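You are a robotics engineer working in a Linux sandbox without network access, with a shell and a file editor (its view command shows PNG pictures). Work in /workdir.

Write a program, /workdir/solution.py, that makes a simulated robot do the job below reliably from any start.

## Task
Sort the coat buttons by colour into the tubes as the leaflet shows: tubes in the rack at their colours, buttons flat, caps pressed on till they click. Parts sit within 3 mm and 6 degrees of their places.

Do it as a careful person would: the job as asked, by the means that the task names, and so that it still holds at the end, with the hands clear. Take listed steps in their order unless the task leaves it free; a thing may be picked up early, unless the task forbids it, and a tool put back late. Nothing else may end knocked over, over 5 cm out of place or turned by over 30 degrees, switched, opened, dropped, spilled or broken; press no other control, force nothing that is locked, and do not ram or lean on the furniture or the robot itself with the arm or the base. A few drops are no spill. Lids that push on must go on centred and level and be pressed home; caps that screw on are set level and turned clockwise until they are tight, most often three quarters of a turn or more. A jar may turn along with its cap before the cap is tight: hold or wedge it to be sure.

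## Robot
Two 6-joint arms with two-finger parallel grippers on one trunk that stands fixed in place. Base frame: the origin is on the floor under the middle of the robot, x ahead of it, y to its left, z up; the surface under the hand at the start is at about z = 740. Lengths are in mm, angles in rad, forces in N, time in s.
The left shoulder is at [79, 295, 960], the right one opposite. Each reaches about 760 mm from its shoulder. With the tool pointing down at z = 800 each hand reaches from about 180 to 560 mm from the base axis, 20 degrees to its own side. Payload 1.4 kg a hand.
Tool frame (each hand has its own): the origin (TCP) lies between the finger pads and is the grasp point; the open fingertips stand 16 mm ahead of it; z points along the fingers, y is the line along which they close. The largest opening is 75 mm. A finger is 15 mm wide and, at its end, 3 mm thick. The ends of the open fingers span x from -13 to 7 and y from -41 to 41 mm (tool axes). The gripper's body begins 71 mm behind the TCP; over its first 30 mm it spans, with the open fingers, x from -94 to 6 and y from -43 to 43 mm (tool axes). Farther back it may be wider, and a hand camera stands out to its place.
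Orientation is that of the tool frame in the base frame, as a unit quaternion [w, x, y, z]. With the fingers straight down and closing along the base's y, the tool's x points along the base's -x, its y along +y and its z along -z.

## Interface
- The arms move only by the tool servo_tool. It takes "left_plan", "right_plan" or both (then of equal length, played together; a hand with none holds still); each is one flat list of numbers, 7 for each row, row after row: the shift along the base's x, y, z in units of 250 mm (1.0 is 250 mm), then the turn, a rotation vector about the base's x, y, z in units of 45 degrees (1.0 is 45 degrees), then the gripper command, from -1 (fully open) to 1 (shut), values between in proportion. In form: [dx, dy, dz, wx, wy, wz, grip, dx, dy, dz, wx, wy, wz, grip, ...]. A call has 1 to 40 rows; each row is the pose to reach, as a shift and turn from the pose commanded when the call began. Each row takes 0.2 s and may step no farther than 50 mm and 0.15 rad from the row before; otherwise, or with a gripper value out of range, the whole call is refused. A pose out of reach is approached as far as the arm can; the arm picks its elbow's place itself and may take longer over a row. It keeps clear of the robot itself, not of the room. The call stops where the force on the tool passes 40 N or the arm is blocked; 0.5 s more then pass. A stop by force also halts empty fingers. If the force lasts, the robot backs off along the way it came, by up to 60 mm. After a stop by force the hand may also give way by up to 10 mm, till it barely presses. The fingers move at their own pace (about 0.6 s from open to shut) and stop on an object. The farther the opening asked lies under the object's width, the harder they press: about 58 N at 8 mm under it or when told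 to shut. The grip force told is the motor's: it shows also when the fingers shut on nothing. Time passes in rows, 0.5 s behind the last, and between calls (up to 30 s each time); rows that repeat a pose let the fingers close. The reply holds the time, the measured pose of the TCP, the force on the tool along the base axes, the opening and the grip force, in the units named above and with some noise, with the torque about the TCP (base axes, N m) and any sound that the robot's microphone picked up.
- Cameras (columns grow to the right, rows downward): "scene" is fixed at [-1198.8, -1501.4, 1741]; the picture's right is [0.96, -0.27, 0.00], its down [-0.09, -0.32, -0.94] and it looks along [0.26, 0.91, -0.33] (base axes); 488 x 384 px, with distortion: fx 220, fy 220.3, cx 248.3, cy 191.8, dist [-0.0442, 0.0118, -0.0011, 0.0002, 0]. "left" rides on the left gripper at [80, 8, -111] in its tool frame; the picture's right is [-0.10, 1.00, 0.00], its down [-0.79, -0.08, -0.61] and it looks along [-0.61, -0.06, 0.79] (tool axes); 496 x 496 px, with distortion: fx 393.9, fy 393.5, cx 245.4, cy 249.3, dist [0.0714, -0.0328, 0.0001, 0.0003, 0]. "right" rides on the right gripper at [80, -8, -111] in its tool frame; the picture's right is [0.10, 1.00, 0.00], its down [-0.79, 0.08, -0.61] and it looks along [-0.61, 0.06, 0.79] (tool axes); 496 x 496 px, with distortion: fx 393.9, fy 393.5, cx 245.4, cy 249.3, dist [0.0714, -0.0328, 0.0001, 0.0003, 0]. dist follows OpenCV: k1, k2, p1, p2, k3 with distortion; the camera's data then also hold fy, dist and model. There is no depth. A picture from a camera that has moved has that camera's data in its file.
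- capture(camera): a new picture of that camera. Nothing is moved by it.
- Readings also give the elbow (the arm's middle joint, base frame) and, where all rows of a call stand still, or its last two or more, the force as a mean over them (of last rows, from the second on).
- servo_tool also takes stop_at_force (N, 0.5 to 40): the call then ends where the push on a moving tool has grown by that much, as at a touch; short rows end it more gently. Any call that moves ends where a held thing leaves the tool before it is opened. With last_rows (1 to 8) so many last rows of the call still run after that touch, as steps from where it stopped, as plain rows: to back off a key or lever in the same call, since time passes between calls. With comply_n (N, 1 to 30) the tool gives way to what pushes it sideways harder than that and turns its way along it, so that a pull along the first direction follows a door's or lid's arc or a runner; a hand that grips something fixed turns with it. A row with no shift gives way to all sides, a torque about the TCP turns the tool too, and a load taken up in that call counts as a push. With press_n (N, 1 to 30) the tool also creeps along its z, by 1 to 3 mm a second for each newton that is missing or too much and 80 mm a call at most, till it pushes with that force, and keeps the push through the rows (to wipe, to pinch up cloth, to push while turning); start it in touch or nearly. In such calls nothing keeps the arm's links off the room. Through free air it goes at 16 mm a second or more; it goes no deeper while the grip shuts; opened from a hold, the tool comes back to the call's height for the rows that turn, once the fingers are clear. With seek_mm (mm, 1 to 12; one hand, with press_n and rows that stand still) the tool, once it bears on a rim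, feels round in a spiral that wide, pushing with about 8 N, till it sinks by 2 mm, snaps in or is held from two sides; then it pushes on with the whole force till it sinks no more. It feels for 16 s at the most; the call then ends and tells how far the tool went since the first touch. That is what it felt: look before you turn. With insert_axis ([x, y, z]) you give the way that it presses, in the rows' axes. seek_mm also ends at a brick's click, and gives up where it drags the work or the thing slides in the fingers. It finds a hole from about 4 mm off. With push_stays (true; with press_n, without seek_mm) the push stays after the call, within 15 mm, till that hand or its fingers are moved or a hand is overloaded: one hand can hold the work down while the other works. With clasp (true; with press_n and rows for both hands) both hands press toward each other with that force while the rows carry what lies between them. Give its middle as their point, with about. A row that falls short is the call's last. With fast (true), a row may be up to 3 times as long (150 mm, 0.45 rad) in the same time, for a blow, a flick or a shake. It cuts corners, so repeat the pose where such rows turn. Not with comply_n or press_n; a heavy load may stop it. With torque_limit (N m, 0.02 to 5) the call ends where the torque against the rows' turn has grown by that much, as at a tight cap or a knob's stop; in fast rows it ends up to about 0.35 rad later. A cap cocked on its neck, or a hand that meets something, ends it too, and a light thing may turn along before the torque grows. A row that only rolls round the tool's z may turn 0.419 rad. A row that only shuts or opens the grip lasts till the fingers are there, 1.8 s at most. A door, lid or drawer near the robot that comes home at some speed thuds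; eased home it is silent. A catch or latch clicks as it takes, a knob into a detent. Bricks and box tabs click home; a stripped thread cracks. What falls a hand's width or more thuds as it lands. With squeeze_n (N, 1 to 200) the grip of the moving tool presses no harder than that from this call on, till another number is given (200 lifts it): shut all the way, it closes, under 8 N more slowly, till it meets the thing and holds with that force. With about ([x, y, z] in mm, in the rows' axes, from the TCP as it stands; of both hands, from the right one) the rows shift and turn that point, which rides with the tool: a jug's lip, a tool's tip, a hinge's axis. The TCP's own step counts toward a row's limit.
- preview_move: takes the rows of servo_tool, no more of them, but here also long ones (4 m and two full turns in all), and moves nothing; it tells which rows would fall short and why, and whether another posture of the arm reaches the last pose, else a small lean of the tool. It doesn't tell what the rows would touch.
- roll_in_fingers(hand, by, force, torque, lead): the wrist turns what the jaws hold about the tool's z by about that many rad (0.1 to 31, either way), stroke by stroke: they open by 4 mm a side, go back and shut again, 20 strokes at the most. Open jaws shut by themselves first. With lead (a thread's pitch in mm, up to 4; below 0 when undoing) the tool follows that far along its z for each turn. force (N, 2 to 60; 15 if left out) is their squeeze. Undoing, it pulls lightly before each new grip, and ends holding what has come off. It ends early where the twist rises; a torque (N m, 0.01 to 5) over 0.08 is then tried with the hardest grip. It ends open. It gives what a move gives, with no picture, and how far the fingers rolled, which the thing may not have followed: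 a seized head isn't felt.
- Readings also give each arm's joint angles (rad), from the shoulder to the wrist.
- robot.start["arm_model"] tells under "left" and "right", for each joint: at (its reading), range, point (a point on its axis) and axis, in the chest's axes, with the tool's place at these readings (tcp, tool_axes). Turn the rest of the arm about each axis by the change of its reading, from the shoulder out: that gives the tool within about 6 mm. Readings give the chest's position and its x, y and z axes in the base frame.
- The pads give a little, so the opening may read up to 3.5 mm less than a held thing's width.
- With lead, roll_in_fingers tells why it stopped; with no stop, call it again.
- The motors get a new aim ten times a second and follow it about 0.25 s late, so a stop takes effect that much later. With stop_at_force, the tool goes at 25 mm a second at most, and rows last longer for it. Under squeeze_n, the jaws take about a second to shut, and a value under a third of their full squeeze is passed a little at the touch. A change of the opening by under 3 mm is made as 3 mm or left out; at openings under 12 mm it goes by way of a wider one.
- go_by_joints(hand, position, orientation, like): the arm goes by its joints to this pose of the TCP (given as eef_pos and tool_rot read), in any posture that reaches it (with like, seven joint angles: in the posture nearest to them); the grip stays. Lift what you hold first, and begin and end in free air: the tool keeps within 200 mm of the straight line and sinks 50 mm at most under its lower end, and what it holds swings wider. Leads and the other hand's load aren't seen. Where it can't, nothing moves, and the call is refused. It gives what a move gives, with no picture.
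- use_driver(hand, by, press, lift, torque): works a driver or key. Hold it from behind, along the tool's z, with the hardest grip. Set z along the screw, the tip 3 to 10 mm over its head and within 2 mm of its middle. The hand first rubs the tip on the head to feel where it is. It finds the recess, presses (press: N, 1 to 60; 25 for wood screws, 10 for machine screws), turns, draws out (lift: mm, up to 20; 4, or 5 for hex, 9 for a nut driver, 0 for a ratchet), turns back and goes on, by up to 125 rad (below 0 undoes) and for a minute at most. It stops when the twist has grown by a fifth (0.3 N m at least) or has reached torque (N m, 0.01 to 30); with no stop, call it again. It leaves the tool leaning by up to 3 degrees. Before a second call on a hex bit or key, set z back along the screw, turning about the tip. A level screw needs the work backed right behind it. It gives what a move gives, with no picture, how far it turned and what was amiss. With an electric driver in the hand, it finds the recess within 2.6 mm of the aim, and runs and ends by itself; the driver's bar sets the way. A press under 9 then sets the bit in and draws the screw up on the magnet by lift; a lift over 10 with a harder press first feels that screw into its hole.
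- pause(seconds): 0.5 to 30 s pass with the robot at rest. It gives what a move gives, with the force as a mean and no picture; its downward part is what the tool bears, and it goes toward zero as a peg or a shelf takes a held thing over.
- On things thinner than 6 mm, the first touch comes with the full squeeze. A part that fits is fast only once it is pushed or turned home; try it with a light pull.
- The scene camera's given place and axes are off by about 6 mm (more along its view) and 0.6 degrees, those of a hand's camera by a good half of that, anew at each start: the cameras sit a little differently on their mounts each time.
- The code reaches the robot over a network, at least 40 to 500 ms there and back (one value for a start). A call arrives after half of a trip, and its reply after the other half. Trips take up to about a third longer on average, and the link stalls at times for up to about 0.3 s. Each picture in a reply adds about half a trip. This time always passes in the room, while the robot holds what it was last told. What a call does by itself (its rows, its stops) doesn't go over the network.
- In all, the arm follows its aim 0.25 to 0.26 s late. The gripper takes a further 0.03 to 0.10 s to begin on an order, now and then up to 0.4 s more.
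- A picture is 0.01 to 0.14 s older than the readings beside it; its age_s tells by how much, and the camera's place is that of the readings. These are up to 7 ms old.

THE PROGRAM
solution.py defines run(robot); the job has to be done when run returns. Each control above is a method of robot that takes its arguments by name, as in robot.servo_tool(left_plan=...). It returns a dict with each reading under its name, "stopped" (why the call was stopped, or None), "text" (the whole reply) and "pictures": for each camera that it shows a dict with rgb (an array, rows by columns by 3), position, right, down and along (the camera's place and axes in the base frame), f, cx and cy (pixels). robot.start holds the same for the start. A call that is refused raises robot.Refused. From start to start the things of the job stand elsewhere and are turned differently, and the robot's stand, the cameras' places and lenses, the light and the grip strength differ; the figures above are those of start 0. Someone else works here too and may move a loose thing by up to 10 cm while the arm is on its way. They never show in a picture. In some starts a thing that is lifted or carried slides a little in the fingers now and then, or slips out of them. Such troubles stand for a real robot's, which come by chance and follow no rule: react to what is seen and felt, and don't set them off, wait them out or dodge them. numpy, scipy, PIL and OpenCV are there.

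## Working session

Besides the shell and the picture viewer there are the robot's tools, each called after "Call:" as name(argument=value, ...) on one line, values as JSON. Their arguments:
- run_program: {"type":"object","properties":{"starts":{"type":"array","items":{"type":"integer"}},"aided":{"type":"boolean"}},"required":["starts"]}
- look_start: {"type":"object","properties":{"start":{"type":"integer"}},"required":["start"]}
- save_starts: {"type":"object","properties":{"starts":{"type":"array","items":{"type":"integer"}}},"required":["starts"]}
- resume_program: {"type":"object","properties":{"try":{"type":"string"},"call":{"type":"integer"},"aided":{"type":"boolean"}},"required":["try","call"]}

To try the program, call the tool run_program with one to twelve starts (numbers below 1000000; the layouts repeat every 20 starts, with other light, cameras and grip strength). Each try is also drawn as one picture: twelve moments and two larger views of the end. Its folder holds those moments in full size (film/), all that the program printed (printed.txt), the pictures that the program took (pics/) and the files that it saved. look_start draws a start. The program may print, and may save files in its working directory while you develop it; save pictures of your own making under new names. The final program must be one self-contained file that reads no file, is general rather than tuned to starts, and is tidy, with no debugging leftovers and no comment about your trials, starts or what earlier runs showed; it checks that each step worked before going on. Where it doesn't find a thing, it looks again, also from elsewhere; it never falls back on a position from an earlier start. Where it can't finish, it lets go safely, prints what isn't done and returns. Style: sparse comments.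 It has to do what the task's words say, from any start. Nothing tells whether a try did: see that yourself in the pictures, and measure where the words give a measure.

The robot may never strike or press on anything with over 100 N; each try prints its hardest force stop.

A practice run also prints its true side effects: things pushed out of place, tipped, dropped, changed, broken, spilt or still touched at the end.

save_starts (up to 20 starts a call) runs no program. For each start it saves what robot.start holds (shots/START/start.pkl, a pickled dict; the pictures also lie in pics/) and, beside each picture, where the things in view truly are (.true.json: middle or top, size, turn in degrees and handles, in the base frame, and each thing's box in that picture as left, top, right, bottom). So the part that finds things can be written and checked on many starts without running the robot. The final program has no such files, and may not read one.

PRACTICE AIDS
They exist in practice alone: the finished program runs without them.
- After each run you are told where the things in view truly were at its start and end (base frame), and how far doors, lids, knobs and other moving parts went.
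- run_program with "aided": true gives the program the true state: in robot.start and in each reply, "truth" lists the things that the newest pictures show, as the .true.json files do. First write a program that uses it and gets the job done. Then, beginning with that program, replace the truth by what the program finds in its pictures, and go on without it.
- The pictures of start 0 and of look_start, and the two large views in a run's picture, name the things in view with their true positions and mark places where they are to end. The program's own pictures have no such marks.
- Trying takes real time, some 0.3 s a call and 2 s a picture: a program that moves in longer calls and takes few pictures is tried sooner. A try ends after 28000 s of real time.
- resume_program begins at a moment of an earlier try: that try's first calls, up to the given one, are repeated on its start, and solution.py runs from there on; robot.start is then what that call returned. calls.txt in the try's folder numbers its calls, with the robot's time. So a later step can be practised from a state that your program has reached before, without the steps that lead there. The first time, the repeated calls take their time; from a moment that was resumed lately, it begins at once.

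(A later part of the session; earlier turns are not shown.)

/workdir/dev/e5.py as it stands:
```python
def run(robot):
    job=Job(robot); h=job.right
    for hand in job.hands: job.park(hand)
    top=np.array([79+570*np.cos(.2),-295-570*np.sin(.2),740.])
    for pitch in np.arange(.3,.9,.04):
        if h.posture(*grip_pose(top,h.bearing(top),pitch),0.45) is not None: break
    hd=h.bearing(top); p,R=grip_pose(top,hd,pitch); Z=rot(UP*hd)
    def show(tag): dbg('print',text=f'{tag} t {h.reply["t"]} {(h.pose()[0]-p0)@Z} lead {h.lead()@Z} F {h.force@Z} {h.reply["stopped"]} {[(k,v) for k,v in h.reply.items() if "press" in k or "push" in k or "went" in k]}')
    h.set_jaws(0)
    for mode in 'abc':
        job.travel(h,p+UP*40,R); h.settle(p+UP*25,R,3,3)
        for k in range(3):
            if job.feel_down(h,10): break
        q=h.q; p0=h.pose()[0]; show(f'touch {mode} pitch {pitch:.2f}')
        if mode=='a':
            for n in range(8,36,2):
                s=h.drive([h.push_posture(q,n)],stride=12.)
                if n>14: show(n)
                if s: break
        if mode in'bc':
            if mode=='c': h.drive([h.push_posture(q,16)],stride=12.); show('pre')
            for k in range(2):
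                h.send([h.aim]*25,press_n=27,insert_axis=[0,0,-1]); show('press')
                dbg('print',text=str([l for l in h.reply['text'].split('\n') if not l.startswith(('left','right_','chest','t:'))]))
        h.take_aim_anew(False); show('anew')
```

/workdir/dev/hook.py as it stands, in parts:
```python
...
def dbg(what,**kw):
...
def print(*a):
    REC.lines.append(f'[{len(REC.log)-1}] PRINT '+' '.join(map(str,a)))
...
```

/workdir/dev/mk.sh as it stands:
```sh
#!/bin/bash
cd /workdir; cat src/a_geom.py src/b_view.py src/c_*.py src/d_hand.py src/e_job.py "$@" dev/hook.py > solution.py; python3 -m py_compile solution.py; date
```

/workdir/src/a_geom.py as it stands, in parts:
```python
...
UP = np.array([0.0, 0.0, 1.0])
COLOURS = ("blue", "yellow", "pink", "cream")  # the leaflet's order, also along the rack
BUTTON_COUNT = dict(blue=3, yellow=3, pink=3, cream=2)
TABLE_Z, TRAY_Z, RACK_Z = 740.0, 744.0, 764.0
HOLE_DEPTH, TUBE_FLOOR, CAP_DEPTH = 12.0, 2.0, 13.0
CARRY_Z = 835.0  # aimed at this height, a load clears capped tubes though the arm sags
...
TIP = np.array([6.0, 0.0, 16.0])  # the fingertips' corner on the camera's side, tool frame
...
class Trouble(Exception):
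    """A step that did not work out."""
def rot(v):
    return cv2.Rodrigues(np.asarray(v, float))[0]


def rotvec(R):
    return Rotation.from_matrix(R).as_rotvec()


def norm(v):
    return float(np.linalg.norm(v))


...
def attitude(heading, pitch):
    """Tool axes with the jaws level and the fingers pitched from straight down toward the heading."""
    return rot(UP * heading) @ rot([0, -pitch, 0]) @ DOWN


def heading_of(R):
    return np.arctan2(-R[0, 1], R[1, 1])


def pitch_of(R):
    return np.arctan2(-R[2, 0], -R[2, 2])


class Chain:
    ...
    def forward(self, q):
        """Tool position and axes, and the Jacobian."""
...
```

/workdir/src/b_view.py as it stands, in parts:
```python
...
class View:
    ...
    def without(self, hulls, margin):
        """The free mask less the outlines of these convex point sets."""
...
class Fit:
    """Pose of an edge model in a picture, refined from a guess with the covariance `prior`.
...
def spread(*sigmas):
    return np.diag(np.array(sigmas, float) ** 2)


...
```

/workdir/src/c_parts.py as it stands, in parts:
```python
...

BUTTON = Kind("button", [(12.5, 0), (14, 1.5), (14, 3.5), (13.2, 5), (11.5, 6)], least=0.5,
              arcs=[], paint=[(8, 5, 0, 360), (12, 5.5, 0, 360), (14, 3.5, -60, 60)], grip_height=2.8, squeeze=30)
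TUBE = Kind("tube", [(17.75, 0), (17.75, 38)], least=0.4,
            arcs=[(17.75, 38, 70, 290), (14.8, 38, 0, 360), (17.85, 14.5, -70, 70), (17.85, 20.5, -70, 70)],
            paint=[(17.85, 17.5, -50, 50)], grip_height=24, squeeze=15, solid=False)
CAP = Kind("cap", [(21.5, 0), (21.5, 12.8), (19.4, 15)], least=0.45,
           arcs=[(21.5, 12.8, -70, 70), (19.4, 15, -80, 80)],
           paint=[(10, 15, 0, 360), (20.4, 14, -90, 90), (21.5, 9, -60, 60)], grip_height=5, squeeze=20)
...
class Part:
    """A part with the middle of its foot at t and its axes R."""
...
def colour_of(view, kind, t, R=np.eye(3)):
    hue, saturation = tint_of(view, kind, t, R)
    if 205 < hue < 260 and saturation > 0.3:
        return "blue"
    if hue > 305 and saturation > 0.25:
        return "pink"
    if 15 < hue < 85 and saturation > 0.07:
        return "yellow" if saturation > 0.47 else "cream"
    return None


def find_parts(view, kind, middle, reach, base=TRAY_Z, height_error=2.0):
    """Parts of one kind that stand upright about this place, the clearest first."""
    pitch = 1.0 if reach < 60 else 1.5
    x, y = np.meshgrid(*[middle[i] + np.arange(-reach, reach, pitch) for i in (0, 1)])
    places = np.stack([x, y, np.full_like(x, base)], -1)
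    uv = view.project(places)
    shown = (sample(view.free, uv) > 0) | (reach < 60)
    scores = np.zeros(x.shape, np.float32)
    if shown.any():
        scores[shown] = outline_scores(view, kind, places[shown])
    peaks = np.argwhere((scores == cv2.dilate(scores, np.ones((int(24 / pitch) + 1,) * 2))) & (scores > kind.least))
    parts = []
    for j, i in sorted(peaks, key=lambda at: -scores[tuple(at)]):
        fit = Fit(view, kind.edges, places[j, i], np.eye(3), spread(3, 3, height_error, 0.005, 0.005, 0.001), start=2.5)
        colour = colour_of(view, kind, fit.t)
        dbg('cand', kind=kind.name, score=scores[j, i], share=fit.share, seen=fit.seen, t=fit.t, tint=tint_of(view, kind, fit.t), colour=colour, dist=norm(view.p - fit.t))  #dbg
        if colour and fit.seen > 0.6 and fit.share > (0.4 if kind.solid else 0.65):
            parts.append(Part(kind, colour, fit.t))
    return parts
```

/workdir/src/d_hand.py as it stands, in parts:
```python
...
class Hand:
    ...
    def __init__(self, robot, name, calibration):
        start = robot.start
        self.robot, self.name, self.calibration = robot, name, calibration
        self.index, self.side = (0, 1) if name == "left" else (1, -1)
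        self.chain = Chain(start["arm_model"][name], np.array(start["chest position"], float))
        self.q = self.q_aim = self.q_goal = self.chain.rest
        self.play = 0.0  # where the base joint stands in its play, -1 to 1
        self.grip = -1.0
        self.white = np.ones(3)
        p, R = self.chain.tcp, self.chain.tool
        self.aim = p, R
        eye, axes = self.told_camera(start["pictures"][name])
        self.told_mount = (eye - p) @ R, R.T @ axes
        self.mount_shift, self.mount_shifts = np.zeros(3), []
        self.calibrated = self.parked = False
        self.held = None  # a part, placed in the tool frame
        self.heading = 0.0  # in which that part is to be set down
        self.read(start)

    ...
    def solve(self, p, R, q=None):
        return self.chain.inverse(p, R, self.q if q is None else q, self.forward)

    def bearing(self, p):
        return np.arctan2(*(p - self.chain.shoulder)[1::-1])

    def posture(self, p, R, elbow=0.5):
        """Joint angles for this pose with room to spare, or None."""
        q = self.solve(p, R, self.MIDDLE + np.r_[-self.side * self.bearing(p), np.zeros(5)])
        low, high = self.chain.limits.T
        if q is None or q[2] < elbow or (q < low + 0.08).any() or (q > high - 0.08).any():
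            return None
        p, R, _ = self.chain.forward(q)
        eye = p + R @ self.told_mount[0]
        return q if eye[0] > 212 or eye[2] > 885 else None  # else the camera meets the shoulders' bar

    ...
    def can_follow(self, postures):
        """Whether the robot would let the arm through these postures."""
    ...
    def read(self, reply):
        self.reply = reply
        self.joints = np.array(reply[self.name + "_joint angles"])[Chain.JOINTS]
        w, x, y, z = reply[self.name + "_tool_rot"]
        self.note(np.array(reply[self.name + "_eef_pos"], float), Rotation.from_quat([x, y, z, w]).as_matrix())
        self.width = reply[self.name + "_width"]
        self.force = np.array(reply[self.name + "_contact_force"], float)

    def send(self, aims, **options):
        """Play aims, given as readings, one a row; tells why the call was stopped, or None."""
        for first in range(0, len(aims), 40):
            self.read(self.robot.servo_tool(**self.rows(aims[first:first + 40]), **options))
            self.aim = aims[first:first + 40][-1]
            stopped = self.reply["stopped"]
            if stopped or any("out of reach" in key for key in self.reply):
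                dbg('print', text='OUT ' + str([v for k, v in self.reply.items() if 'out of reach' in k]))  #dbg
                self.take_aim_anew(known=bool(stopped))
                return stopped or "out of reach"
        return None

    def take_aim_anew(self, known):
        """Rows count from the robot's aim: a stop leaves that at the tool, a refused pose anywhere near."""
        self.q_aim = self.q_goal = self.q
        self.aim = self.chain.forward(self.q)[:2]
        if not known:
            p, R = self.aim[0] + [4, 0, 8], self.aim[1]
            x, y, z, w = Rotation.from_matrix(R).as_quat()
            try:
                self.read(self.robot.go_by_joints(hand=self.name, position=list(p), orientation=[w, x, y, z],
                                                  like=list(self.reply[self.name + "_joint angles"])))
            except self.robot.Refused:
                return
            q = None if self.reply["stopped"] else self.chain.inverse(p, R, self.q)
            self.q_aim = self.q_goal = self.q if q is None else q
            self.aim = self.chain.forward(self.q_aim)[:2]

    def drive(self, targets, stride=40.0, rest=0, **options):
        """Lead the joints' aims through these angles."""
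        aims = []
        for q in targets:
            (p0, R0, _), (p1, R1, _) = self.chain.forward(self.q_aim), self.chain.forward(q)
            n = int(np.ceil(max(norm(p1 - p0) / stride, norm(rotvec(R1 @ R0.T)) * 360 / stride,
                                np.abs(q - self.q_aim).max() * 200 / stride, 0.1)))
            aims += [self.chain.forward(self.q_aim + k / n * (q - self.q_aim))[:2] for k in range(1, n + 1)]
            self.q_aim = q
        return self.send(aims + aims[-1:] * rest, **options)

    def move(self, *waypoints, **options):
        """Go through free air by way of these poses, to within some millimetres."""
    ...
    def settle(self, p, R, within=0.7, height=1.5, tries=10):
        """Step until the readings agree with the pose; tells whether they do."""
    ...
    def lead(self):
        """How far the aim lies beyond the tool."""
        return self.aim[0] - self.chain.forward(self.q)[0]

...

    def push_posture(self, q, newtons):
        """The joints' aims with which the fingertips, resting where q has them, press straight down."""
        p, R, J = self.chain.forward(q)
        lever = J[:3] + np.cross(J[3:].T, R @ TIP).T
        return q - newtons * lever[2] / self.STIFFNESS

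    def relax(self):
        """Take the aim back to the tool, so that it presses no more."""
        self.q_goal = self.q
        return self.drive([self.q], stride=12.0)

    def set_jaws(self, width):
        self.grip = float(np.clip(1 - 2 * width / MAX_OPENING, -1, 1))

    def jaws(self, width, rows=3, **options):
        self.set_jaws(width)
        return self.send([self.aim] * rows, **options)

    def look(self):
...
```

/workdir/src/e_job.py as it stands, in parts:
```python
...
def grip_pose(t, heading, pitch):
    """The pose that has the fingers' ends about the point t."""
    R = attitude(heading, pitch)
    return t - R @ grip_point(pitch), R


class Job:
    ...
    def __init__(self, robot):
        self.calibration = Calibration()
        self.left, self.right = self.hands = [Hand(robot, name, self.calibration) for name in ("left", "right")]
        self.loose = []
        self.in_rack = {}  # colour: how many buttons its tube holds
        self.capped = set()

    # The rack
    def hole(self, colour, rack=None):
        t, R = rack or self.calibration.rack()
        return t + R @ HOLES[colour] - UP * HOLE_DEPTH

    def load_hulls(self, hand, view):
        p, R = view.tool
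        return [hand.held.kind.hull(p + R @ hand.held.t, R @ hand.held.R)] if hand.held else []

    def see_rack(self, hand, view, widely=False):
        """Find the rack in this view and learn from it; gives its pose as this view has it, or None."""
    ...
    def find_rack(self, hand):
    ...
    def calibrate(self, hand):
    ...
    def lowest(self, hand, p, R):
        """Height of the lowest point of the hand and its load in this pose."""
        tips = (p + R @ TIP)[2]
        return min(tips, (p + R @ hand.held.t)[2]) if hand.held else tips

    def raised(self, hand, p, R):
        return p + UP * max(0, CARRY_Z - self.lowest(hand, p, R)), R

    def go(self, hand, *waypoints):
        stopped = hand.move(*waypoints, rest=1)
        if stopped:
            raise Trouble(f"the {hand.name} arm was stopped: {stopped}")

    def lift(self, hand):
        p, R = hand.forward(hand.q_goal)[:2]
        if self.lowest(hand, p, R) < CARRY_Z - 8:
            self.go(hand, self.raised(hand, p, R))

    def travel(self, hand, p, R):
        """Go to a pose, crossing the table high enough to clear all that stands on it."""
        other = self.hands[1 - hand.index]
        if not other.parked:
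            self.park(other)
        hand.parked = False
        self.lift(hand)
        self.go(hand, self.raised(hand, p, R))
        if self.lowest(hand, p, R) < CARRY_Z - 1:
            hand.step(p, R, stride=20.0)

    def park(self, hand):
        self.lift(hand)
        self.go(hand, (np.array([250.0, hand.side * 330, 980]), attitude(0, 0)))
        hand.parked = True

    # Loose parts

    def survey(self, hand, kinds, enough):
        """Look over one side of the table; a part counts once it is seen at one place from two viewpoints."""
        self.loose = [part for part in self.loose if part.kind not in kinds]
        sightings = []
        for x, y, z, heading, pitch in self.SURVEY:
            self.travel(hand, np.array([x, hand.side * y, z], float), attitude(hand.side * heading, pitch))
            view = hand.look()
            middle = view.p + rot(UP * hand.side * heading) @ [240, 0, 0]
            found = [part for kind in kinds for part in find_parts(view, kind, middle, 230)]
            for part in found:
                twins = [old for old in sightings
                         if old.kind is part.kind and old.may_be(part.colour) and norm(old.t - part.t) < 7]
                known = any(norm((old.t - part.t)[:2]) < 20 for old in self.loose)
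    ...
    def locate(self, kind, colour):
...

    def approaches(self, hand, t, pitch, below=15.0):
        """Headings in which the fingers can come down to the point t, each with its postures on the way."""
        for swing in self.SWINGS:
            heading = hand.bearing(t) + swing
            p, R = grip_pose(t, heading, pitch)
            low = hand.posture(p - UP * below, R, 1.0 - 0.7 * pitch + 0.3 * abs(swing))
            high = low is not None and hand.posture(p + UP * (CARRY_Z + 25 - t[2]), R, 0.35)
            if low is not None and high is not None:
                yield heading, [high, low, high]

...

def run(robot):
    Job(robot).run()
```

Call:
run_program(starts=[7], aided=true)

```text
start 7: the program crashed; ended at 5 s after 2 calls; force stops 0; side effects: none; picture: runs/015_start7/film.png
truly, at the start (base frame, mm): tube rack middle [359.0, 63.0, 752.0], turned 49.0 degrees; blue-banded tube middle [396.0, -165.0, 763.0], turned -91.0 degrees; coat button middle [348.0, 392.0, 747.0], turned -40.0 degrees; coat button middle [431.0, 332.0, 747.0], turned -91.0 degrees; coat button middle [283.0, 286.0, 747.0], turned -91.0 degrees; yellow-banded tube middle [252.0, -162.0, 763.0], turned -91.0 degrees; coat button middle [467.0, 387.0, 747.0], turned -48.0 degrees; coat button middle [316.0, 338.0, 747.0], turned -53.0 degrees; coat button middle [401.0, 276.0, 747.0], turned -12.0 degrees; pink-banded tube middle [468.0, -166.0, 763.0], turned -91.0 degrees; coat button middle [294.0, 397.0, 747.0], turned -38.0 degrees; coat button middle [373.0, 337.0, 747.0], turned -48.0 degrees; coat button middle [454.0, 274.0, 747.0], turned -50.0 degrees; cream-banded tube middle [324.0, -163.0, 763.0], turned -91.0 degrees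; coat button middle [410.0, 390.0, 747.0], turned -72.0 degrees; coat button middle [342.0, 279.0, 747.0], turned -94.0 degrees
truly, at the end (base frame, mm): tube rack middle [359.0, 63.0, 752.0], turned 49.0 degrees; blue-banded tube middle [396.0, -165.0, 763.0], turned -91.0 degrees; coat button middle [348.0, 392.0, 747.0], turned -40.0 degrees; coat button middle [431.0, 332.0, 747.0], turned -91.0 degrees; coat button middle [283.0, 286.0, 747.0], turned -91.0 degrees; yellow-banded tube middle [252.0, -162.0, 763.0], turned -91.0 degrees; coat button middle [467.0, 387.0, 747.0], turned -48.0 degrees; coat button middle [316.0, 338.0, 747.0], turned -53.0 degrees; coat button middle [401.0, 276.0, 747.0], turned -12.0 degrees; coat button middle [294.0, 397.0, 747.0], turned -38.0 degrees; coat button middle [373.0, 337.0, 747.0], turned -48.0 degrees; coat button middle [454.0, 274.0, 747.0], turned -50.0 degrees; cream-banded tube middle [324.0, -163.0, 763.0], turned -91.0 degrees; coat button middle [410.0, 390.0, 747.0], turned -72.0 degrees; coat button middle [342.0, 279.0, 747.0], turned -94.0 degrees; tube cap middle [323.0, -234.0, 751.0], turned -91.0 degrees
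Traceback (most recent call last):
  File "solution.py", line 1261, in run
    try: _run(REC)
         ~~~~^^^^^
  File "solution.py", line 1210, in run
    job.travel(h,p+UP*40,R); h.settle(p+UP*25,R,3,3)
    ~~~~~~~~~~^^^^^^^^^^^^^
  File "solution.py", line 886, in travel
    self.go(hand, self.raised(hand, p, R))
    ~~~~~~~^^^^^^^^^^^^^^^^^^^^^^^^^^^^^^^
  File "solution.py", line 870, in go
    stopped = hand.move(*waypoints, rest=1)
  File "solution.py", line 664, in move
    raise Trouble("a pose is out of reach")
<run_path>.Trouble: a pose is out of reach
```

```bash
cd /workdir && cut -c1-330 runs/015_start7/dbg.txt
```

```text
(no output)
```

```bash
cd /workdir && sed -i 's/h.posture(\*grip_pose(top,h.bearing(top),pitch),0.45)/h.posture(*grip_pose(top+UP*95,h.bearing(top),pitch),0.3)/' dev/e5.py && dev/mk.sh dev/e5.py
```

```text
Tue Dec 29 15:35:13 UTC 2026
```

Call:
run_program(starts=[7], aided=true)

```text
start 7: the program crashed; ended at 32 s after 23 calls; force stops 0; side effects: none; picture: runs/016_start7/film.png
truly, at the start (base frame, mm): tube rack middle [359.0, 63.0, 752.0], turned 49.0 degrees; blue-banded tube middle [396.0, -165.0, 763.0], turned -91.0 degrees; coat button middle [348.0, 392.0, 747.0], turned -40.0 degrees; coat button middle [431.0, 332.0, 747.0], turned -91.0 degrees; coat button middle [283.0, 286.0, 747.0], turned -91.0 degrees; yellow-banded tube middle [252.0, -162.0, 763.0], turned -91.0 degrees; coat button middle [467.0, 387.0, 747.0], turned -48.0 degrees; coat button middle [316.0, 338.0, 747.0], turned -53.0 degrees; coat button middle [401.0, 276.0, 747.0], turned -12.0 degrees; pink-banded tube middle [468.0, -166.0, 763.0], turned -91.0 degrees; coat button middle [294.0, 397.0, 747.0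], turned -38.0 degrees; coat button middle [373.0, 337.0, 747.0], turned -48.0 degrees; coat button middle [454.0, 274.0, 747.0], turned -50.0 degrees; cream-banded tube middle [324.0, -163.0, 763.0], turned -91.0 degrees; coat button middle [410.0, 390.0, 747.0], turned -72.0 degrees; coat button middle [342.0, 279.0, 747.0], turned -94.0 degrees
truly, at the end (base frame, mm): tube rack middle [359.0, 63.0, 752.0], turned 49.0 degrees; coat button middle [348.0, 392.0, 747.0], turned -40.0 degrees; coat button middle [431.0, 332.0, 747.0], turned -91.0 degrees; coat button middle [283.0, 286.0, 747.0], turned -91.0 degrees; coat button middle [467.0, 387.0, 747.0], turned -48.0 degrees; coat button middle [316.0, 338.0, 747.0], turned -53.0 degrees; coat button middle [401.0, 276.0, 747.0], turned -12.0 degrees; coat button middle [294.0, 397.0, 747.0], turned -38.0 degrees; coat button middle [373.0, 337.0, 747.0], turned -48.0 degrees; coat button middle [454.0, 274.0, 747.0], turned -50.0 degrees; coat button middle [410.0, 390.0, 747.0], turned -72.0 degrees; coat button middle [342.0, 279.0, 747.0], turned -94.0 degrees; tube cap middle [323.0, -234.0, 751.0], turned -91.0 degrees; tube cap middle [467.0, -237.0, 751.0], turned -91.0 degrees; tube cap middle [395.0, -236.0, 751.0], turned -91.0 degrees; coat button tray middle [374.0, 335.0, 746.0], turned -95.0 degrees
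Traceback (most recent call last):
  File "solution.py", line 1261, in run
    try: _run(REC)
         ~~~~^^^^^
  File "solution.py", line 1210, in run
    job.travel(h,p+UP*40,R); h.settle(p+UP*25,R,3,3)
    ~~~~~~~~~~^^^^^^^^^^^^^
  File "solution.py", line 885, in travel
    self.lift(hand)
    ~~~~~~~~~^^^^^^
  File "solution.py", line 877, in lift
    self.go(hand, self.raised(hand, p, R))
    ~~~~~~~^^^^^^^^^^^^^^^^^^^^^^^^^^^^^^^
  File "solution.py", line 870, in go
    stopped = hand.move(*waypoints, rest=1)
  File "solution.py", line 664, in move
    raise Trouble("a pose is out of reach")
<run_path>.Trouble: a pose is out of reach
```

```bash
cd /workdir && cut -c1-330 runs/016_start7/dbg.txt
```

```text
[13] touch a pitch 0.46 t 19.1 [0.0 0.0 0.0] lead [ -2.4  -1.6 -19.9] F [-1.4  0.4  5.7] None []
[18] 16 t 25.5 [-2.8 -0.2 -3.3] lead [-69.7   0.2 -76.6] F [ 2.9  0.5 16.0] None []
[19] 18 t 26.7 [-3.2  0.1 -4.0] lead [-79.2   0.1 -84.4] F [ 2.7  0.2 16.9] None []
[20] 20 t 27.8 [-4.3 -0.4 -5.1] lead [-88.2  -0.0 -91.5] F [-4.2 -0.2 18.8] None []
[21] 22 t 28.9 [-5.9 -0.0 -7.0] lead [-96.7   0.5 -97.4] F [ 4.7  0.7 20.9] None []
[22] STOP stopped in row 2 (right hand): the arm was blocked (hand on something outside); the commanded pose is now the measured one
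[22] OUT []
[22] 24 t 30.6 [ 0.6 -0.1  0.8] lead [0.0 0.0 0.0] F [-0.8 -0.4  2.9] stopped in row 2 (right hand): the arm was blocked (hand on something outside); the commanded pose is now the measured one []
[23] anew t 31.6 [ 6.4 -0.0 12.9] lead [-1.9 -0.3 -4.1] F [-12.8  -0.2   0.8] None []
```

```bash
cd /workdir && python3 - <<'E'
def sub(path, old, new):
    s=open(path).read(); assert s.count(old)==1,(path,old,s.count(old)); open(path,'w').write(s.replace(old,new))
sub('src/e_job.py','''        return p + UP * max(0, CARRY_Z - self.lowest(hand, p, R)), R
''','''        """The pose lifted to the carrying height, and drawn in where the arm is too short for that."""
        p = p + UP * max(0, CARRY_Z - self.lowest(hand, p, R))
        for _ in range(10):
            if hand.solve(p, R, hand.guess(p)) is not None:
                break
            p = p - rot(UP * hand.bearing(p)) @ [4, 0, 0]
        return p, R
''')
sub('src/d_hand.py','''        q = self.solve(p, R, self.MIDDLE + np.r_[-self.side * self.bearing(p), np.zeros(5)])
''','''        q = self.solve(p, R, self.guess(p))
''')
sub('src/d_hand.py','''    def posture(self''','''    def guess(self, p):
        return self.MIDDLE + np.r_[-self.side * self.bearing(p), np.zeros(5)]

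    def posture(self''')
sub('dev/e5.py',"in 'abc'","in 'bcd'")
sub('dev/e5.py',"top+UP*95,h.bearing(top),pitch),0.3)","top+UP*95,h.bearing(top),pitch),0.45)")
sub('dev/e5.py',"        if mode in'bc':","""        if mode=='d':
            h.drive([h.push_posture(q,16)],stride=12.); show('pre')
            for n in (18,21,24,27,30):
                h.send([h.aim]*8,press_n=n,insert_axis=[0,0,-1],push_stays=True); show(n)
        if mode in'bc':""")
E
dev/mk.sh dev/e5.py
```

```text
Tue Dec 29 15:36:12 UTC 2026
```

Call:
run_program(starts=[7], aided=true)

```text
start 7: the program ran to its end; ended at 80 s after 47 calls; force stops 0; side effects: none; picture: runs/017_start7/film.png
truly, at the start (base frame, mm): tube rack middle [359.0, 63.0, 752.0], turned 49.0 degrees; blue-banded tube middle [396.0, -165.0, 763.0], turned -91.0 degrees; coat button middle [348.0, 392.0, 747.0], turned -40.0 degrees; coat button middle [431.0, 332.0, 747.0], turned -91.0 degrees; coat button middle [283.0, 286.0, 747.0], turned -91.0 degrees; yellow-banded tube middle [252.0, -162.0, 763.0], turned -91.0 degrees; coat button middle [467.0, 387.0, 747.0], turned -48.0 degrees; coat button middle [316.0, 338.0, 747.0], turned -53.0 degrees; coat button middle [401.0, 276.0, 747.0], turned -12.0 degrees; pink-banded tube middle [468.0, -166.0, 763.0], turned -91.0 degrees; coat button middle [294.0, 397.0, 747.0], turned -38.0 degrees; coat button middle [373.0, 337.0, 747.0], turned -48.0 degrees; coat button middle [454.0, 274.0, 747.0], turned -50.0 degrees; cream-banded tube middle [324.0, -163.0, 763.0], turned -91.0 degrees; coat button middle [410.0, 390.0, 747.0], turned -72.0 degrees; coat button middle [342.0, 279.0, 747.0], turned -94.0 degrees
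truly, at the end (base frame, mm): tube rack middle [359.0, 63.0, 752.0], turned 49.0 degrees; coat button middle [348.0, 392.0, 747.0], turned -40.0 degrees; coat button middle [431.0, 332.0, 747.0], turned -91.0 degrees; coat button middle [283.0, 286.0, 747.0], turned -91.0 degrees; coat button middle [467.0, 387.0, 747.0], turned -48.0 degrees; coat button middle [316.0, 338.0, 747.0], turned -53.0 degrees; coat button middle [401.0, 276.0, 747.0], turned -12.0 degrees; coat button middle [294.0, 397.0, 747.0], turned -38.0 degrees; coat button middle [373.0, 337.0, 747.0], turned -48.0 degrees; coat button middle [454.0, 274.0, 747.0], turned -50.0 degrees; coat button middle [410.0, 390.0, 747.0], turned -72.0 degrees; coat button middle [342.0, 279.0, 747.0], turned -94.0 degrees; tube cap middle [323.0, -234.0, 751.0], turned -91.0 degrees; tube cap middle [467.0, -237.0, 751.0], turned -91.0 degrees; tube cap middle [395.0, -236.0, 751.0], turned -91.0 degrees; coat button tray middle [374.0, 335.0, 746.0], turned -95.0 degrees
```

```bash
cd /workdir && cut -c1-330 runs/017_start7/dbg.txt
```

```text
[15] touch b pitch 0.46 t 20.6 [0.0 0.0 0.0] lead [ -0.8  -2.6 -16.2] F [-0.5 -0.3  3.7] None []
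[16] press t 26.4 [ 0.7 -0.7 -5.1] lead [ -1.5  -2.2 -11.1] F [-18.2   0.6  26.4] None []
[16] ["right joints allow a turn about the tool's z of: [2.094, -2.094]"]
[17] press t 32.1 [ 0.8 -0.5 -5.4] lead [ -1.6  -2.1 -10.8] F [-17.5   0.7  28.1] None []
[17] ["right joints allow a turn about the tool's z of: [2.094, -2.094]"]
[18] anew t 33.2 [ 2.6 -0.3 13.7] lead [  2.1  -1.4 -11.1] F [-5.9 -0.2  0.4] None []
[27] touch c pitch 0.46 t 43.5 [0.0 0.0 0.0] lead [ -2.3   2.1 -10.2] F [ 1.1 -0.3  1.5] None []
[28] pre t 46.0 [-14.7  -0.5 -21.5] lead [-61.6   1.8 -63.0] F [ 1.5  1.1 12.6] None []
[29] press t 51.8 [-13.1  -0.5 -24.5] lead [-63.1   0.7 -60.0] F [-9.1  0.1 26.6] None []
[29] ["right joints allow a turn about the tool's z of: [2.094, -2.094]"]
[30] STOP stopped in row 5 (right hand): the arm was blocked (hand on something outside); the commanded pose is now the measured one
[30] OUT []
[30] press t 53.3 [-12.2  -0.4 -18.1] lead [0.0 0.0 0.0] F [-1.6  0.4  1.4] stopped in row 5 (right hand): the arm was blocked (hand on something outside); the commanded pose is now the measured one []
[30] ["right joints allow a turn about the tool's z of: [2.094, -2.094]", 'stops so far: 1', 'stopped in row 5 (right hand): the arm was blocked (hand on something outside); the commanded pose is now the measured one']
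[31] anew t 54.3 [-6.5 -0.6 -5.8] lead [-1.8  0.9 -4.3] F [-10.9  -0.0   0.9] None []
[40] touch d pitch 0.46 t 65.2 [0.0 0.0 0.0] lead [ -2.6  -0.4 -11.5] F [ 0.9 -0.1  0.7] None []
[41] pre t 67.8 [-15.6   0.4 -22.7] lead [-58.5   0.6 -61.0] F [ 0.3 -0.7 11.8] None []
[42] 18 t 70.1 [-14.4  -0.0 -23.7] lead [-59.6  -0.4 -60.0] F [-6.1  0.2 16.6] None [('right_still pressing with', 18)]
[43] 21 t 72.5 [-14.1  -0.1 -24.6] lead [-60.0  -0.3 -59.1] F [-6.4  0.9 20.1] None [('right_still pressing with', 21)]
[44] 24 t 74.8 [-14.0  -0.2 -25.1] lead [-60.1  -0.9 -58.6] F [-7.4  0.3 23.5] None [('right_still pressing with', 24)]
[45] 27 t 77.2 [-13.7  -0.3 -25.9] lead [-60.4  -0.4 -57.8] F [-8.9 -0.1 25.6] None [('right_still pressing with', 27)]
[46] STOP stopped in row 5 (right hand): the arm was blocked (hand on something outside); the commanded pose is now the measured one
[46] OUT []
[46] 30 t 79.0 [-13.3   0.0 -19.0] lead [0.0 0.0 0.0] F [-2.2  0.7  1.3] stopped in row 5 (right hand): the arm was blocked (hand on something outside); the commanded pose is now the measured one []
[47] anew t 80.0 [-5.6 -0.1 -3.3] lead [-3.7  0.3 -7.7] F [-8.4 -0.8  0.1] None []
```

```bash
cd /workdir && python3 - <<'E'
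def sub(path, old, new):
    s=open(path).read(); assert s.count(old)==1,(path,old,s.count(old)); open(path,'w').write(s.replace(old,new))
def between(path,a,b,new):
    s=open(path).read(); i=s.index(a); j=s.index(b,i); open(path,'w').write(s[:i]+new+s[j:])
C='src/c_parts.py'
sub(C,'least=0.5','least=0.75'); sub(C,'least=0.45','least=0.72'); sub(C,'least=0.4,','least=0.6,')
sub(C,'saturation > 0.47','saturation > 0.39')
sub(C,'''    pitch = 1.0 if reach < 60 else 1.5
''','''    close = reach < 60
    pitch, least = (1.0, kind.least - 0.12) if close else (1.5, kind.least)
''')
sub(C,'| (reach < 60)','| close'); sub(C,'(scores > kind.least)','(scores > least)')
sub(C,'fit.share > (0.4 if kind.solid else 0.65)','fit.share > (0.33 if kind.solid else 0.58)')
D='src/d_hand.py'
sub(D,'''                self.take_aim_anew(known=bool(stopped))
''','''                self.q_aim = self.q_goal = self.q
                self.aim, self.aim_known = self.chain.forward(self.q)[:2], False
''')
between(D,'    def take_aim_anew','    def drive','''    def renew_aim(self):
        """Rows count from the robot's aim, which is only roughly known after a stop: set it outright."""
        p, R = self.aim
        x, y, z, w = Rotation.from_matrix(R).as_quat()
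        try:
            self.read(self.robot.go_by_joints(hand=self.name, position=list(p), orientation=[w, x, y, z],
                                              like=list(self.reply[self.name + "_joint angles"])))
            self.aim_known = not self.reply["stopped"]
        except self.robot.Refused:
            pass

''')
sub(D,'''        self.aim = p, R
        eye, axes''','''        self.aim, self.aim_known = (p, R), True
        self.heard = ""
        eye, axes''')
sub(D,'''        self.width = reply[self.name + "_width"]
''','''        self.width = reply[self.name + "_width"]
        self.heard += str(reply.get("heard", ""))
''')
between(D,'    def push_posture','    def relax','''    def yielding(self, q, force):
        """How far the joints' aims must lead for the fingertips to push with this force."""
        _, R, J = self.chain.forward(q)
        return force @ (J[:3] + np.cross(J[3:].T, R @ TIP).T) / self.STIFFNESS

    def bearing_down(self):
        """The downward push, friction included, that the aim's lead stands for."""
        give = self.chain.forward(self.q)[2][2] @ self.yielding(self.q, UP)
        return -self.lead()[2] / give

''')
sub(D,'''        self.heading = 0.0  # in which that part is to be set down
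''','''        self.source = None  # the pose in which it was taken
''')
J='src/e_job.py'
between(J,'    def go(self','    # Loose parts','''    def go(self, hand, *waypoints):
        stopped = hand.move(*waypoints, rest=1)
        self.check_load(hand)
        if stopped:
            raise Trouble(f"the {hand.name} arm was stopped: {stopped}")

    def check_load(self, hand):
        if hand.held and hand.width < 2 * hand.held.kind.radius - 8:
            part, hand.held = hand.held, None
            raise Trouble(f"the {part} slipped out of the fingers")

    def lift(self, hand):
        p, R = hand.forward(hand.q_goal)[:2]
        if self.lowest(hand, p, R) < CARRY_Z - 8:
            self.go(hand, self.raised(hand, p, R))
        if not hand.aim_known:
            hand.renew_aim()

    def make_way_for(self, hand):
        other = self.hands[1 - hand.index]
        if not other.parked:
            self.park(other)

    def travel(self, hand, p, R):
        """Go to a pose, crossing the table high enough to clear all that stands on it."""
        self.make_way_for(hand)
        hand.parked = False
        self.lift(hand)
        self.go(hand, self.raised(hand, p, R))
        if self.lowest(hand, p, R) < CARRY_Z - 1:
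            self.step(hand, p, R, stride=20.0)

    def park(self, hand):
        self.lift(hand)
        self.go(hand, (np.array([250.0, hand.side * 330, 980]), attitude(0, 0)))
        hand.parked = True

    def step(self, hand, p, R, stride=8.0):
        stopped = hand.step(p, R, stride)
        self.check_load(hand)
        if stopped:
            raise Trouble(f"the {hand.name} arm was stopped: {stopped}")

    def come_down(self, hand, p, R, within, height, tries=14):
        """Near a pose from above, staying the higher the farther off it the hand is; tells whether it got there."""
        for _ in range(tries):
            miss = hand.pose()[0] - p
            if norm(miss[:2]) < within and abs(miss[2]) < height:
                return True
            above = max(0.45 * (miss[2] - 4), min(norm(miss[:2]) - 2 * within, 8), 0)
            self.step(hand, p + UP * above, R)
        return False

    def touch_down(self, hand, p, R, newtons=4.0, stray=None):
        """Sink along the upright line through p until the hand bears on something; gives the height over p."""
        heights = [hand.pose()[0][2]]
        for k in range(24):
            stalled = len(heights) > 2 and heights[-3] - heights[-1] < 0.9
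            if stalled and hand.bearing_down() > newtons:
                break
            if stray and norm((hand.pose()[0] - p)[:2]) > stray:
                break
            pace = 4.0 if stalled or heights[-1] - p[2] > 6 else 2.0
            self.step(hand, np.r_[p[:2], heights[-1] - pace], R)
            heights.append(hand.pose()[0][2])
        dbg('print', text=f'    touch {(hand.pose()[0] - p) @ rot(UP * heading_of(R))} {np.array(heights) - p[2]} N {hand.bearing_down():.1f} F {hand.force[2]}')  #dbg
        return heights[-1] - p[2]

''')
between(J,'    def approaches','def run(robot)','''    def approaches(self, hand, t, pitch, elbow=None, below=15.0):
        """Headings in which the fingers can come down to the point t, each with its postures high and low."""
        elbow = elbow or 1.0 - 0.7 * pitch
        for swing in self.SWINGS:
            heading = hand.bearing(t) + swing
            p, R = grip_pose(t, heading, pitch)
            low = hand.posture(p - UP * below, R, elbow + 0.3 * abs(swing))
            high = None if low is None else hand.posture(p + UP * (CARRY_Z + 10 - t[2]), R, 0.3)
            if high is not None:
                yield heading, high, low

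    def heading_to(self, hand, t, pitch, fits=lambda heading: True, elbow=None):
        self.make_way_for(hand)
        return next((heading for heading, high, low in self.approaches(hand, t, pitch, elbow)
                     if fits(heading) and hand.can_follow([high, low])), None)

    def nearest_first(self, t):
        return sorted(self.hands, key=lambda hand: norm(t - hand.chain.shoulder))

    def plan(self, part, goal):
        """The hand, the heading and the least pitch with which a part can be taken and set down level."""
        def room_for_fingers(heading):
            across = attitude(heading, 0)[:, 1] * (part.kind.radius + 9)
            return all(norm((part.t + side * across - other.t)[:2]) > other.kind.radius + 9
                       for side in (1, -1) for other in self.loose if other is not part)

        start, end = (t + UP * part.kind.grip_height for t in (part.t, goal))
        for pitch in np.arange(0, 0.9, 0.04):
            for hand in self.nearest_first(part.t):
                if all(any(self.approaches(hand, t, pitch)) for t in (start, end)):
                    heading = self.heading_to(hand, start, pitch, room_for_fingers)
                    if heading is not None and self.heading_to(hand, end, pitch) is not None:
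                        return hand, heading, pitch
        raise Trouble(f"the {part} is out of reach")

    def see_again(self, hand, part, base, height_error, reach=22):
        found = find_parts(hand.look(), part.kind, part.t, reach, base, height_error)
        if not found:
            self.loose.remove(part)
            raise Trouble(f"the {part} is not where it was")
        dbg('print', text=f'  see {part} {found[0].t - part.t} z {found[0].t[2]:.1f}')  #dbg
        part.t = found[0].t
        return found[0].colour

    def pick(self, kind, colour, goal):
        part = self.locate(kind, colour)
        hand, heading, pitch = self.plan(part, goal)
        dbg('print', text=f'pick {part} {hand.name} pitch {np.degrees(pitch):.0f} swing {heading - hand.bearing(part.t):.1f}')  #dbg

        def pose(height):
            return grip_pose(part.t + UP * height, heading, pitch)

        hand.set_jaws(2 * kind.radius + 16)
        self.travel(hand, *pose(dict(button=45, tube=62, cap=58)[kind.name]))
        part.colour, part.sure = self.see_again(hand, part, TRAY_Z - 2, 4.0), True
        if part.colour != colour:
            raise Trouble(f"what seemed a {colour} {kind.name} is a {part}")
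        self.come_down(hand, *pose(kind.height + 9), within=3, height=5)
        self.see_again(hand, part, part.t[2], 3.0)
        if kind is TUBE:
            self.come_down(hand, *pose(kind.grip_height), within=1.3, height=2.0)
        else:
            self.come_down(hand, *pose(4), within=2.0, height=2.5)
            self.touch_down(hand, *pose(0))
            floor = self.lowest(hand, *hand.pose())
            self.see_again(hand, part, floor, 0.3)
            part.t[2] = floor
            hand.relax()
            hand.settle(*pose(kind.grip_height), within=1.5, height=0.6 if kind is BUTTON else 1.2, tries=15)
        hand.jaws(0, rows=6, squeeze_n=kind.squeeze)
        p, R = hand.source = hand.pose()
        dbg('print', text=f'  grip miss {(p - pose(kind.grip_height)[0]) @ rot(UP * heading)} width {hand.width} F {hand.reply[hand.name + "_gripper_force"]}')  #dbg
        self.loose.remove(part)
        if not -4.5 < hand.width - 2 * kind.radius < 1.5:
            hand.jaws(2 * kind.radius + 16)
            raise Trouble(f"the {part} was missed")
        hand.held = Part(kind, part.colour, (part.t - p) @ R * [1, 0, 1], R.T)
        return hand

    # Setting a part down

    def see_held(self, hand, view):
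        """Where the load's foot is in the tool frame. If the load has slid or turned, note that."""
        held, (p, R) = hand.held, view.tool
        axes, pads = np.kron(np.eye(2), R), np.array([3.0, 0, 13])

        def fit(slide, turn, sigmas, start):
            turned = rot([0, turn, 0])
            t = p + R @ (pads + turned @ (held.t - pads)) - UP * slide
            return Fit(view, held.kind.edges, t, R @ turned @ held.R, axes @ spread(*sigmas) @ axes.T, start)

        best = fit(0, 0, (1.2, 0.5, 0.6, 0.01, 0.012, 0.01), 3.5)
        dbg('print', text=f'  held {(best.t - p) @ R - held.t} tilt {np.degrees(best.x[3:] @ R)} share {best.share:.2f} seen {best.seen:.2f} w {hand.width}')  #dbg
        if best.share < 0.7:
            moved = max((fit(slide, turn, (3, 0.7, 3, 0.03, 0.15, 0.01), 7)
                         for slide in (0, 4) for turn in (0, -0.2, 0.2)), key=lambda f: f.count)
            dbg('print', text=f'  wide {(moved.t - p) @ R - held.t} tilt {np.degrees(rotvec(R.T @ moved.R @ held.R.T))} share {moved.share:.2f} n {best.count} {moved.count}')  #dbg
            if moved.share > 0.65 and moved.count > 1.3 * best.count:
                best, held.t, held.R = moved, (moved.t - p) @ R, R.T @ moved.R
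        return (best.t - p) @ R

    def see_tube(self, hand, view, colour, rack):
        return Fit(view, TUBE.edges, self.hole(colour, rack), rack[1], spread(0.7, 0.7, 0.4, 0.015, 0.015, 0.001),
                   start=2.5, free=view.without(self.load_hulls(hand, view), 2))

    def level_pitch(self, hand):
        up = hand.held.R[:, 2]
        return np.arctan2(-up[0], -up[2])

    def aim(self, hand, colour):
        """Look at the load and its place; gives the pose that has its foot at the mouth of the hole or tube."""
        view = hand.look()
        rack = self.see_rack(hand, view)
        if rack is None:
            return None
        foot = self.see_held(hand, view)
        mouth = self.hole(colour, rack) + UP * HOLE_DEPTH
        if hand.held.kind is not TUBE:
            fit = self.see_tube(hand, view, colour, rack)
            dbg('print', text=f'  tube {fit.x[:3] @ rot(UP * heading_of(view.tool[1]))} tilt {np.degrees(fit.x[3:5])} share {fit.share:.2f} seen {fit.seen:.2f}')  #dbg
            mouth = fit.t + fit.R[:, 2] * TUBE.height
        R = attitude(heading_of(hand.forward(hand.q_goal)[1]), self.level_pitch(hand))
        dbg('aim', rel=view.tool[0] + view.tool[1] @ foot - mouth, heading=heading_of(R), pitch=pitch_of(R), kind=hand.held.kind.name, colour=colour, hole=self.hole(colour), truth=REC.truth)  #dbg
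        dbg('print', text=f'  aim off {(view.tool[0] + view.tool[1] @ foot - mouth) @ rot(UP * heading_of(R))}')  #dbg
        return mouth - R @ foot, R

    def bring(self, hand, colour):
        """Carry the load over its place; gives what `aim` gives."""
        for _ in range(3):
            top, pitch = self.hole(colour) + UP * TUBE.height, self.level_pitch(hand)
            self.lift(hand)
            heading = self.heading_to(hand, top - UP * 14 * (hand.held.kind is TUBE), pitch, elbow=0.35)
            if heading is None:
                raise Trouble(f"the {hand.held} can't be set down level as it is held")
            R = attitude(heading, pitch)
            self.travel(hand, top + UP * 25 - R @ hand.held.t, R)
            pose = self.aim(hand, colour)
            if pose is None:
                self.find_rack(hand)
            elif abs(self.level_pitch(hand) - pitch) < 0.08:
                return pose
        raise Trouble(f"the place for the {hand.held} is not to be seen")

    def fit_in(self, hand, colour, depth):
        """Lower the load into or over its place until it rests at least this deep."""
        p, R = self.bring(hand, colour)
        for attempt in range(5):
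            self.come_down(hand, p + UP * 6, R, within=1.5, height=2.5)
            p, R = self.aim(hand, colour) or self.bring(hand, colour)
            self.come_down(hand, p + UP * 2.5, R, within=0.7, height=1.3)
            if self.touch_down(hand, p, R, stray=3.5) < -depth:
                return p, R
            dbg('print', text='  NOT IN')  #dbg
            self.aim(hand, colour)  #dbg
            hand.relax()
        raise Trouble(f"the {hand.held} does not go into its place")

    def let_go(self, hand):
        part, hand.held = hand.held, None
        hand.jaws(2 * part.kind.radius + 14, rows=3)
        hand.relax()

    def put_back(self, hand):
        p, R = hand.source
        self.travel(hand, p + UP * 45, R)
        self.come_down(hand, p + UP * 8, R, within=2.0, height=3.0)
        self.touch_down(hand, p, R)
        self.let_go(hand)
        self.lift(hand)

    def put_tube(self, colour):
        hand = self.pick(TUBE, colour, self.hole(colour))
        p, R = self.fit_in(hand, colour, HOLE_DEPTH - 4.5)
        self.let_go(hand)
        self.in_rack[colour] = 0
        self.go(hand, (p + UP * 35, R))
        view = hand.look()
        rack = self.see_rack(hand, view)
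        if rack:
            fit = self.see_tube(hand, view, colour, rack)
            dbg('print', text=f'  check {fit.x[:3]} tilt {np.degrees(fit.x[3:5])} share {fit.share:.2f}')  #dbg
        dbg('truth', near=self.hole(colour))  #dbg

    def put_button(self, colour):
        hand = self.pick(BUTTON, colour, self.hole(colour) + UP * TUBE.height)
        p, R = self.fit_in(hand, colour, 0.8)
        self.aim(hand, colour)  #dbg
        self.let_go(hand)
        self.in_rack[colour] += 1
        self.go(hand, (p + UP * 35, R))
        hand.look()
        dbg('truth', near=self.hole(colour))  #dbg

    def put_cap(self, colour):
        hand = self.pick(CAP, colour, self.hole(colour) + UP * (TUBE.height - CAP_DEPTH))
        hand.heard = ""
        p, R = self.fit_in(hand, colour, CAP_DEPTH - 3)
        self.let_go(hand)
        self.capped.add(colour)
        self.go(hand, (p + UP * 35, R))
        if "snap" in hand.heard:
            self.clicked.add(colour)

    # Pressing a cap home

    def press_approach(self, top):
        for pitch in np.arange(0.16, 0.9, 0.04):
            for hand in self.nearest_first(top):
                for heading, high, low in self.approaches(hand, top, pitch, elbow=0.55, below=0):
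                    self.make_way_for(hand)
                    push = rot(UP * heading) @ [min(0.3, 1.5 * (pitch - 0.16)), 0, -1]
                    if hand.can_follow([high, low, low + hand.yielding(low, 30 * push)]):
                        return hand, attitude(heading, pitch), push
        raise Trouble("a cap is out of reach")

    def see_cap(self, hand, colour):
        view = hand.look()
        rack = self.see_rack(hand, view)
        if rack is None:
            self.find_rack(hand)
            raise Trouble("the rack is not where it was")
        return Fit(view, CAP.edges, self.hole(colour, rack) + UP * (TUBE.height - CAP_DEPTH), np.eye(3),
                   spread(1.5, 1.5, 1.5, 0.06, 0.06, 0.001), start=5)

    def press_cap(self, colour):
        hand, R, push = self.press_approach(self.hole(colour) + UP * (TUBE.height - CAP_DEPTH + CAP.height))
        dbg('print', text=f'press {colour} {hand.name} pitch {np.degrees(pitch_of(R)):.0f}')  #dbg
        hand.set_jaws(60)
        self.travel(hand, self.hole(colour) + UP * (TUBE.height + 32) - R @ TIP, R)
        fit = self.see_cap(hand, colour)
        dbg('print', text=f'  cap {fit.x[:3] @ rot(UP * heading_of(R))} tilt {np.degrees(fit.x[3:5])} share {fit.share:.2f}')  #dbg
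        if fit.share < 0.5 or norm(fit.x[:3]) > 4 or norm(fit.x[3:5]) > 0.1:
            raise Trouble(f"the {colour} cap does not sit level on its tube")
        p = fit.t + UP * CAP.height - R @ TIP
        hand.jaws(0, rows=5, squeeze_n=20)
        self.come_down(hand, p + UP * 4, R, within=1.5, height=2.0)
        if abs(self.touch_down(hand, p, R, stray=4.0)) > 5 or norm((hand.pose()[0] - p)[:2]) > 4:
            hand.relax()
            raise Trouble(f"the {colour} cap was not felt at its place")
        q, start, hand.heard = hand.q, hand.pose()[0], ""
        for newtons in range(8, 32, 2):
            stopped = hand.drive([q + hand.yielding(q, newtons * push)], stride=10.0)
            ahead, aside, sunk = (hand.pose()[0] - start) @ rot(UP * heading_of(R))
            dbg('print', text=f'    {newtons} {ahead:.1f} {aside:.1f} {sunk:.1f} F {hand.force @ rot(UP * heading_of(R))}')  #dbg
            if stopped or "snap" in hand.heard or not -9 < ahead < 3.5 or abs(aside) > 3.5:
                break
        hand.q_goal = q
        hand.drive([q], stride=15.0)
        hand.set_jaws(60)
        self.lift(hand)
        dbg('truth', near=self.hole(colour))  #dbg
        if "snap" not in hand.heard:
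            raise Trouble(f"the {colour} cap did not click")
        self.clicked.add(colour)

    def run(self):
        for hand in self.hands:
            self.park(hand)
        for hand in self.hands:
            self.calibrate(hand)
        steps = ([(self.put_tube, c) for c in COLOURS] + [(self.put_button, c) for c in COLOURS for _ in range(BUTTON_COUNT[c])]
                 + [(step, c) for c in COLOURS for step in (self.put_cap, self.press_cap)])
        for step, colour in steps:
            for attempt in range(4):
                try:
                    if colour not in self.clicked:
                        step(colour)
                    break
                except Trouble as trouble:
                    print("TROUBLE", trouble)
                    for hand in self.hands:
                        if hand.held:
                            self.put_back(hand)
            else:
                break
        for hand in self.hands:
            self.park(hand)


''')
sub(J,'''        self.capped = set()
''','''        self.capped, self.clicked = set(), set()
''')
sub('src/a_geom.py','HOLE_DEPTH, TUBE_FLOOR, CAP_DEPTH = 12.0, 2.0, 13.0','HOLE_DEPTH, TUBE_FLOOR, CAP_DEPTH = 12.0, 4.0, 8.7')
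E
cat > dev/sum.py <<'E'
import sys,glob,pickle,re,numpy as np
# outcome of runs from the last truth seen of each kind
for d in sorted(glob.glob(f'/workdir/runs/{sys.argv[1]}_start*'),key=lambda d:int(d.split('start')[-1])):
    try: L=open(d+'/dbg.txt').read().split('\n')
    except: print(d,'no dbg'); continue
    snaps=sum('HEARD' in l and 'snap' in l for l in L)
    bad=[l for l in L if re.search('TRUTH.* t([3-9]|[0-9][0-9]+)(;|$)',l)]
    print(d.split('/')[-1],'picks',sum(' pick ' in l for l in L),'snaps',snaps,'notin',sum('NOT IN' in l for l in L),'wide',sum(' wide ' in l for l in L),'tilted',len(bad))
    out=[re.sub(r'PRINT TROUBLE |HEARD ','',l)[:110] for l in L if re.search('PRINT|STOP|HEARD',l) and 'snap' not in l]
    for l in out[:int(sys.argv[2]) if len(sys.argv)>2 else 8]: print('   ',l)
E
dev/mk.sh
```

```text
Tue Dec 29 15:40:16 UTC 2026
```

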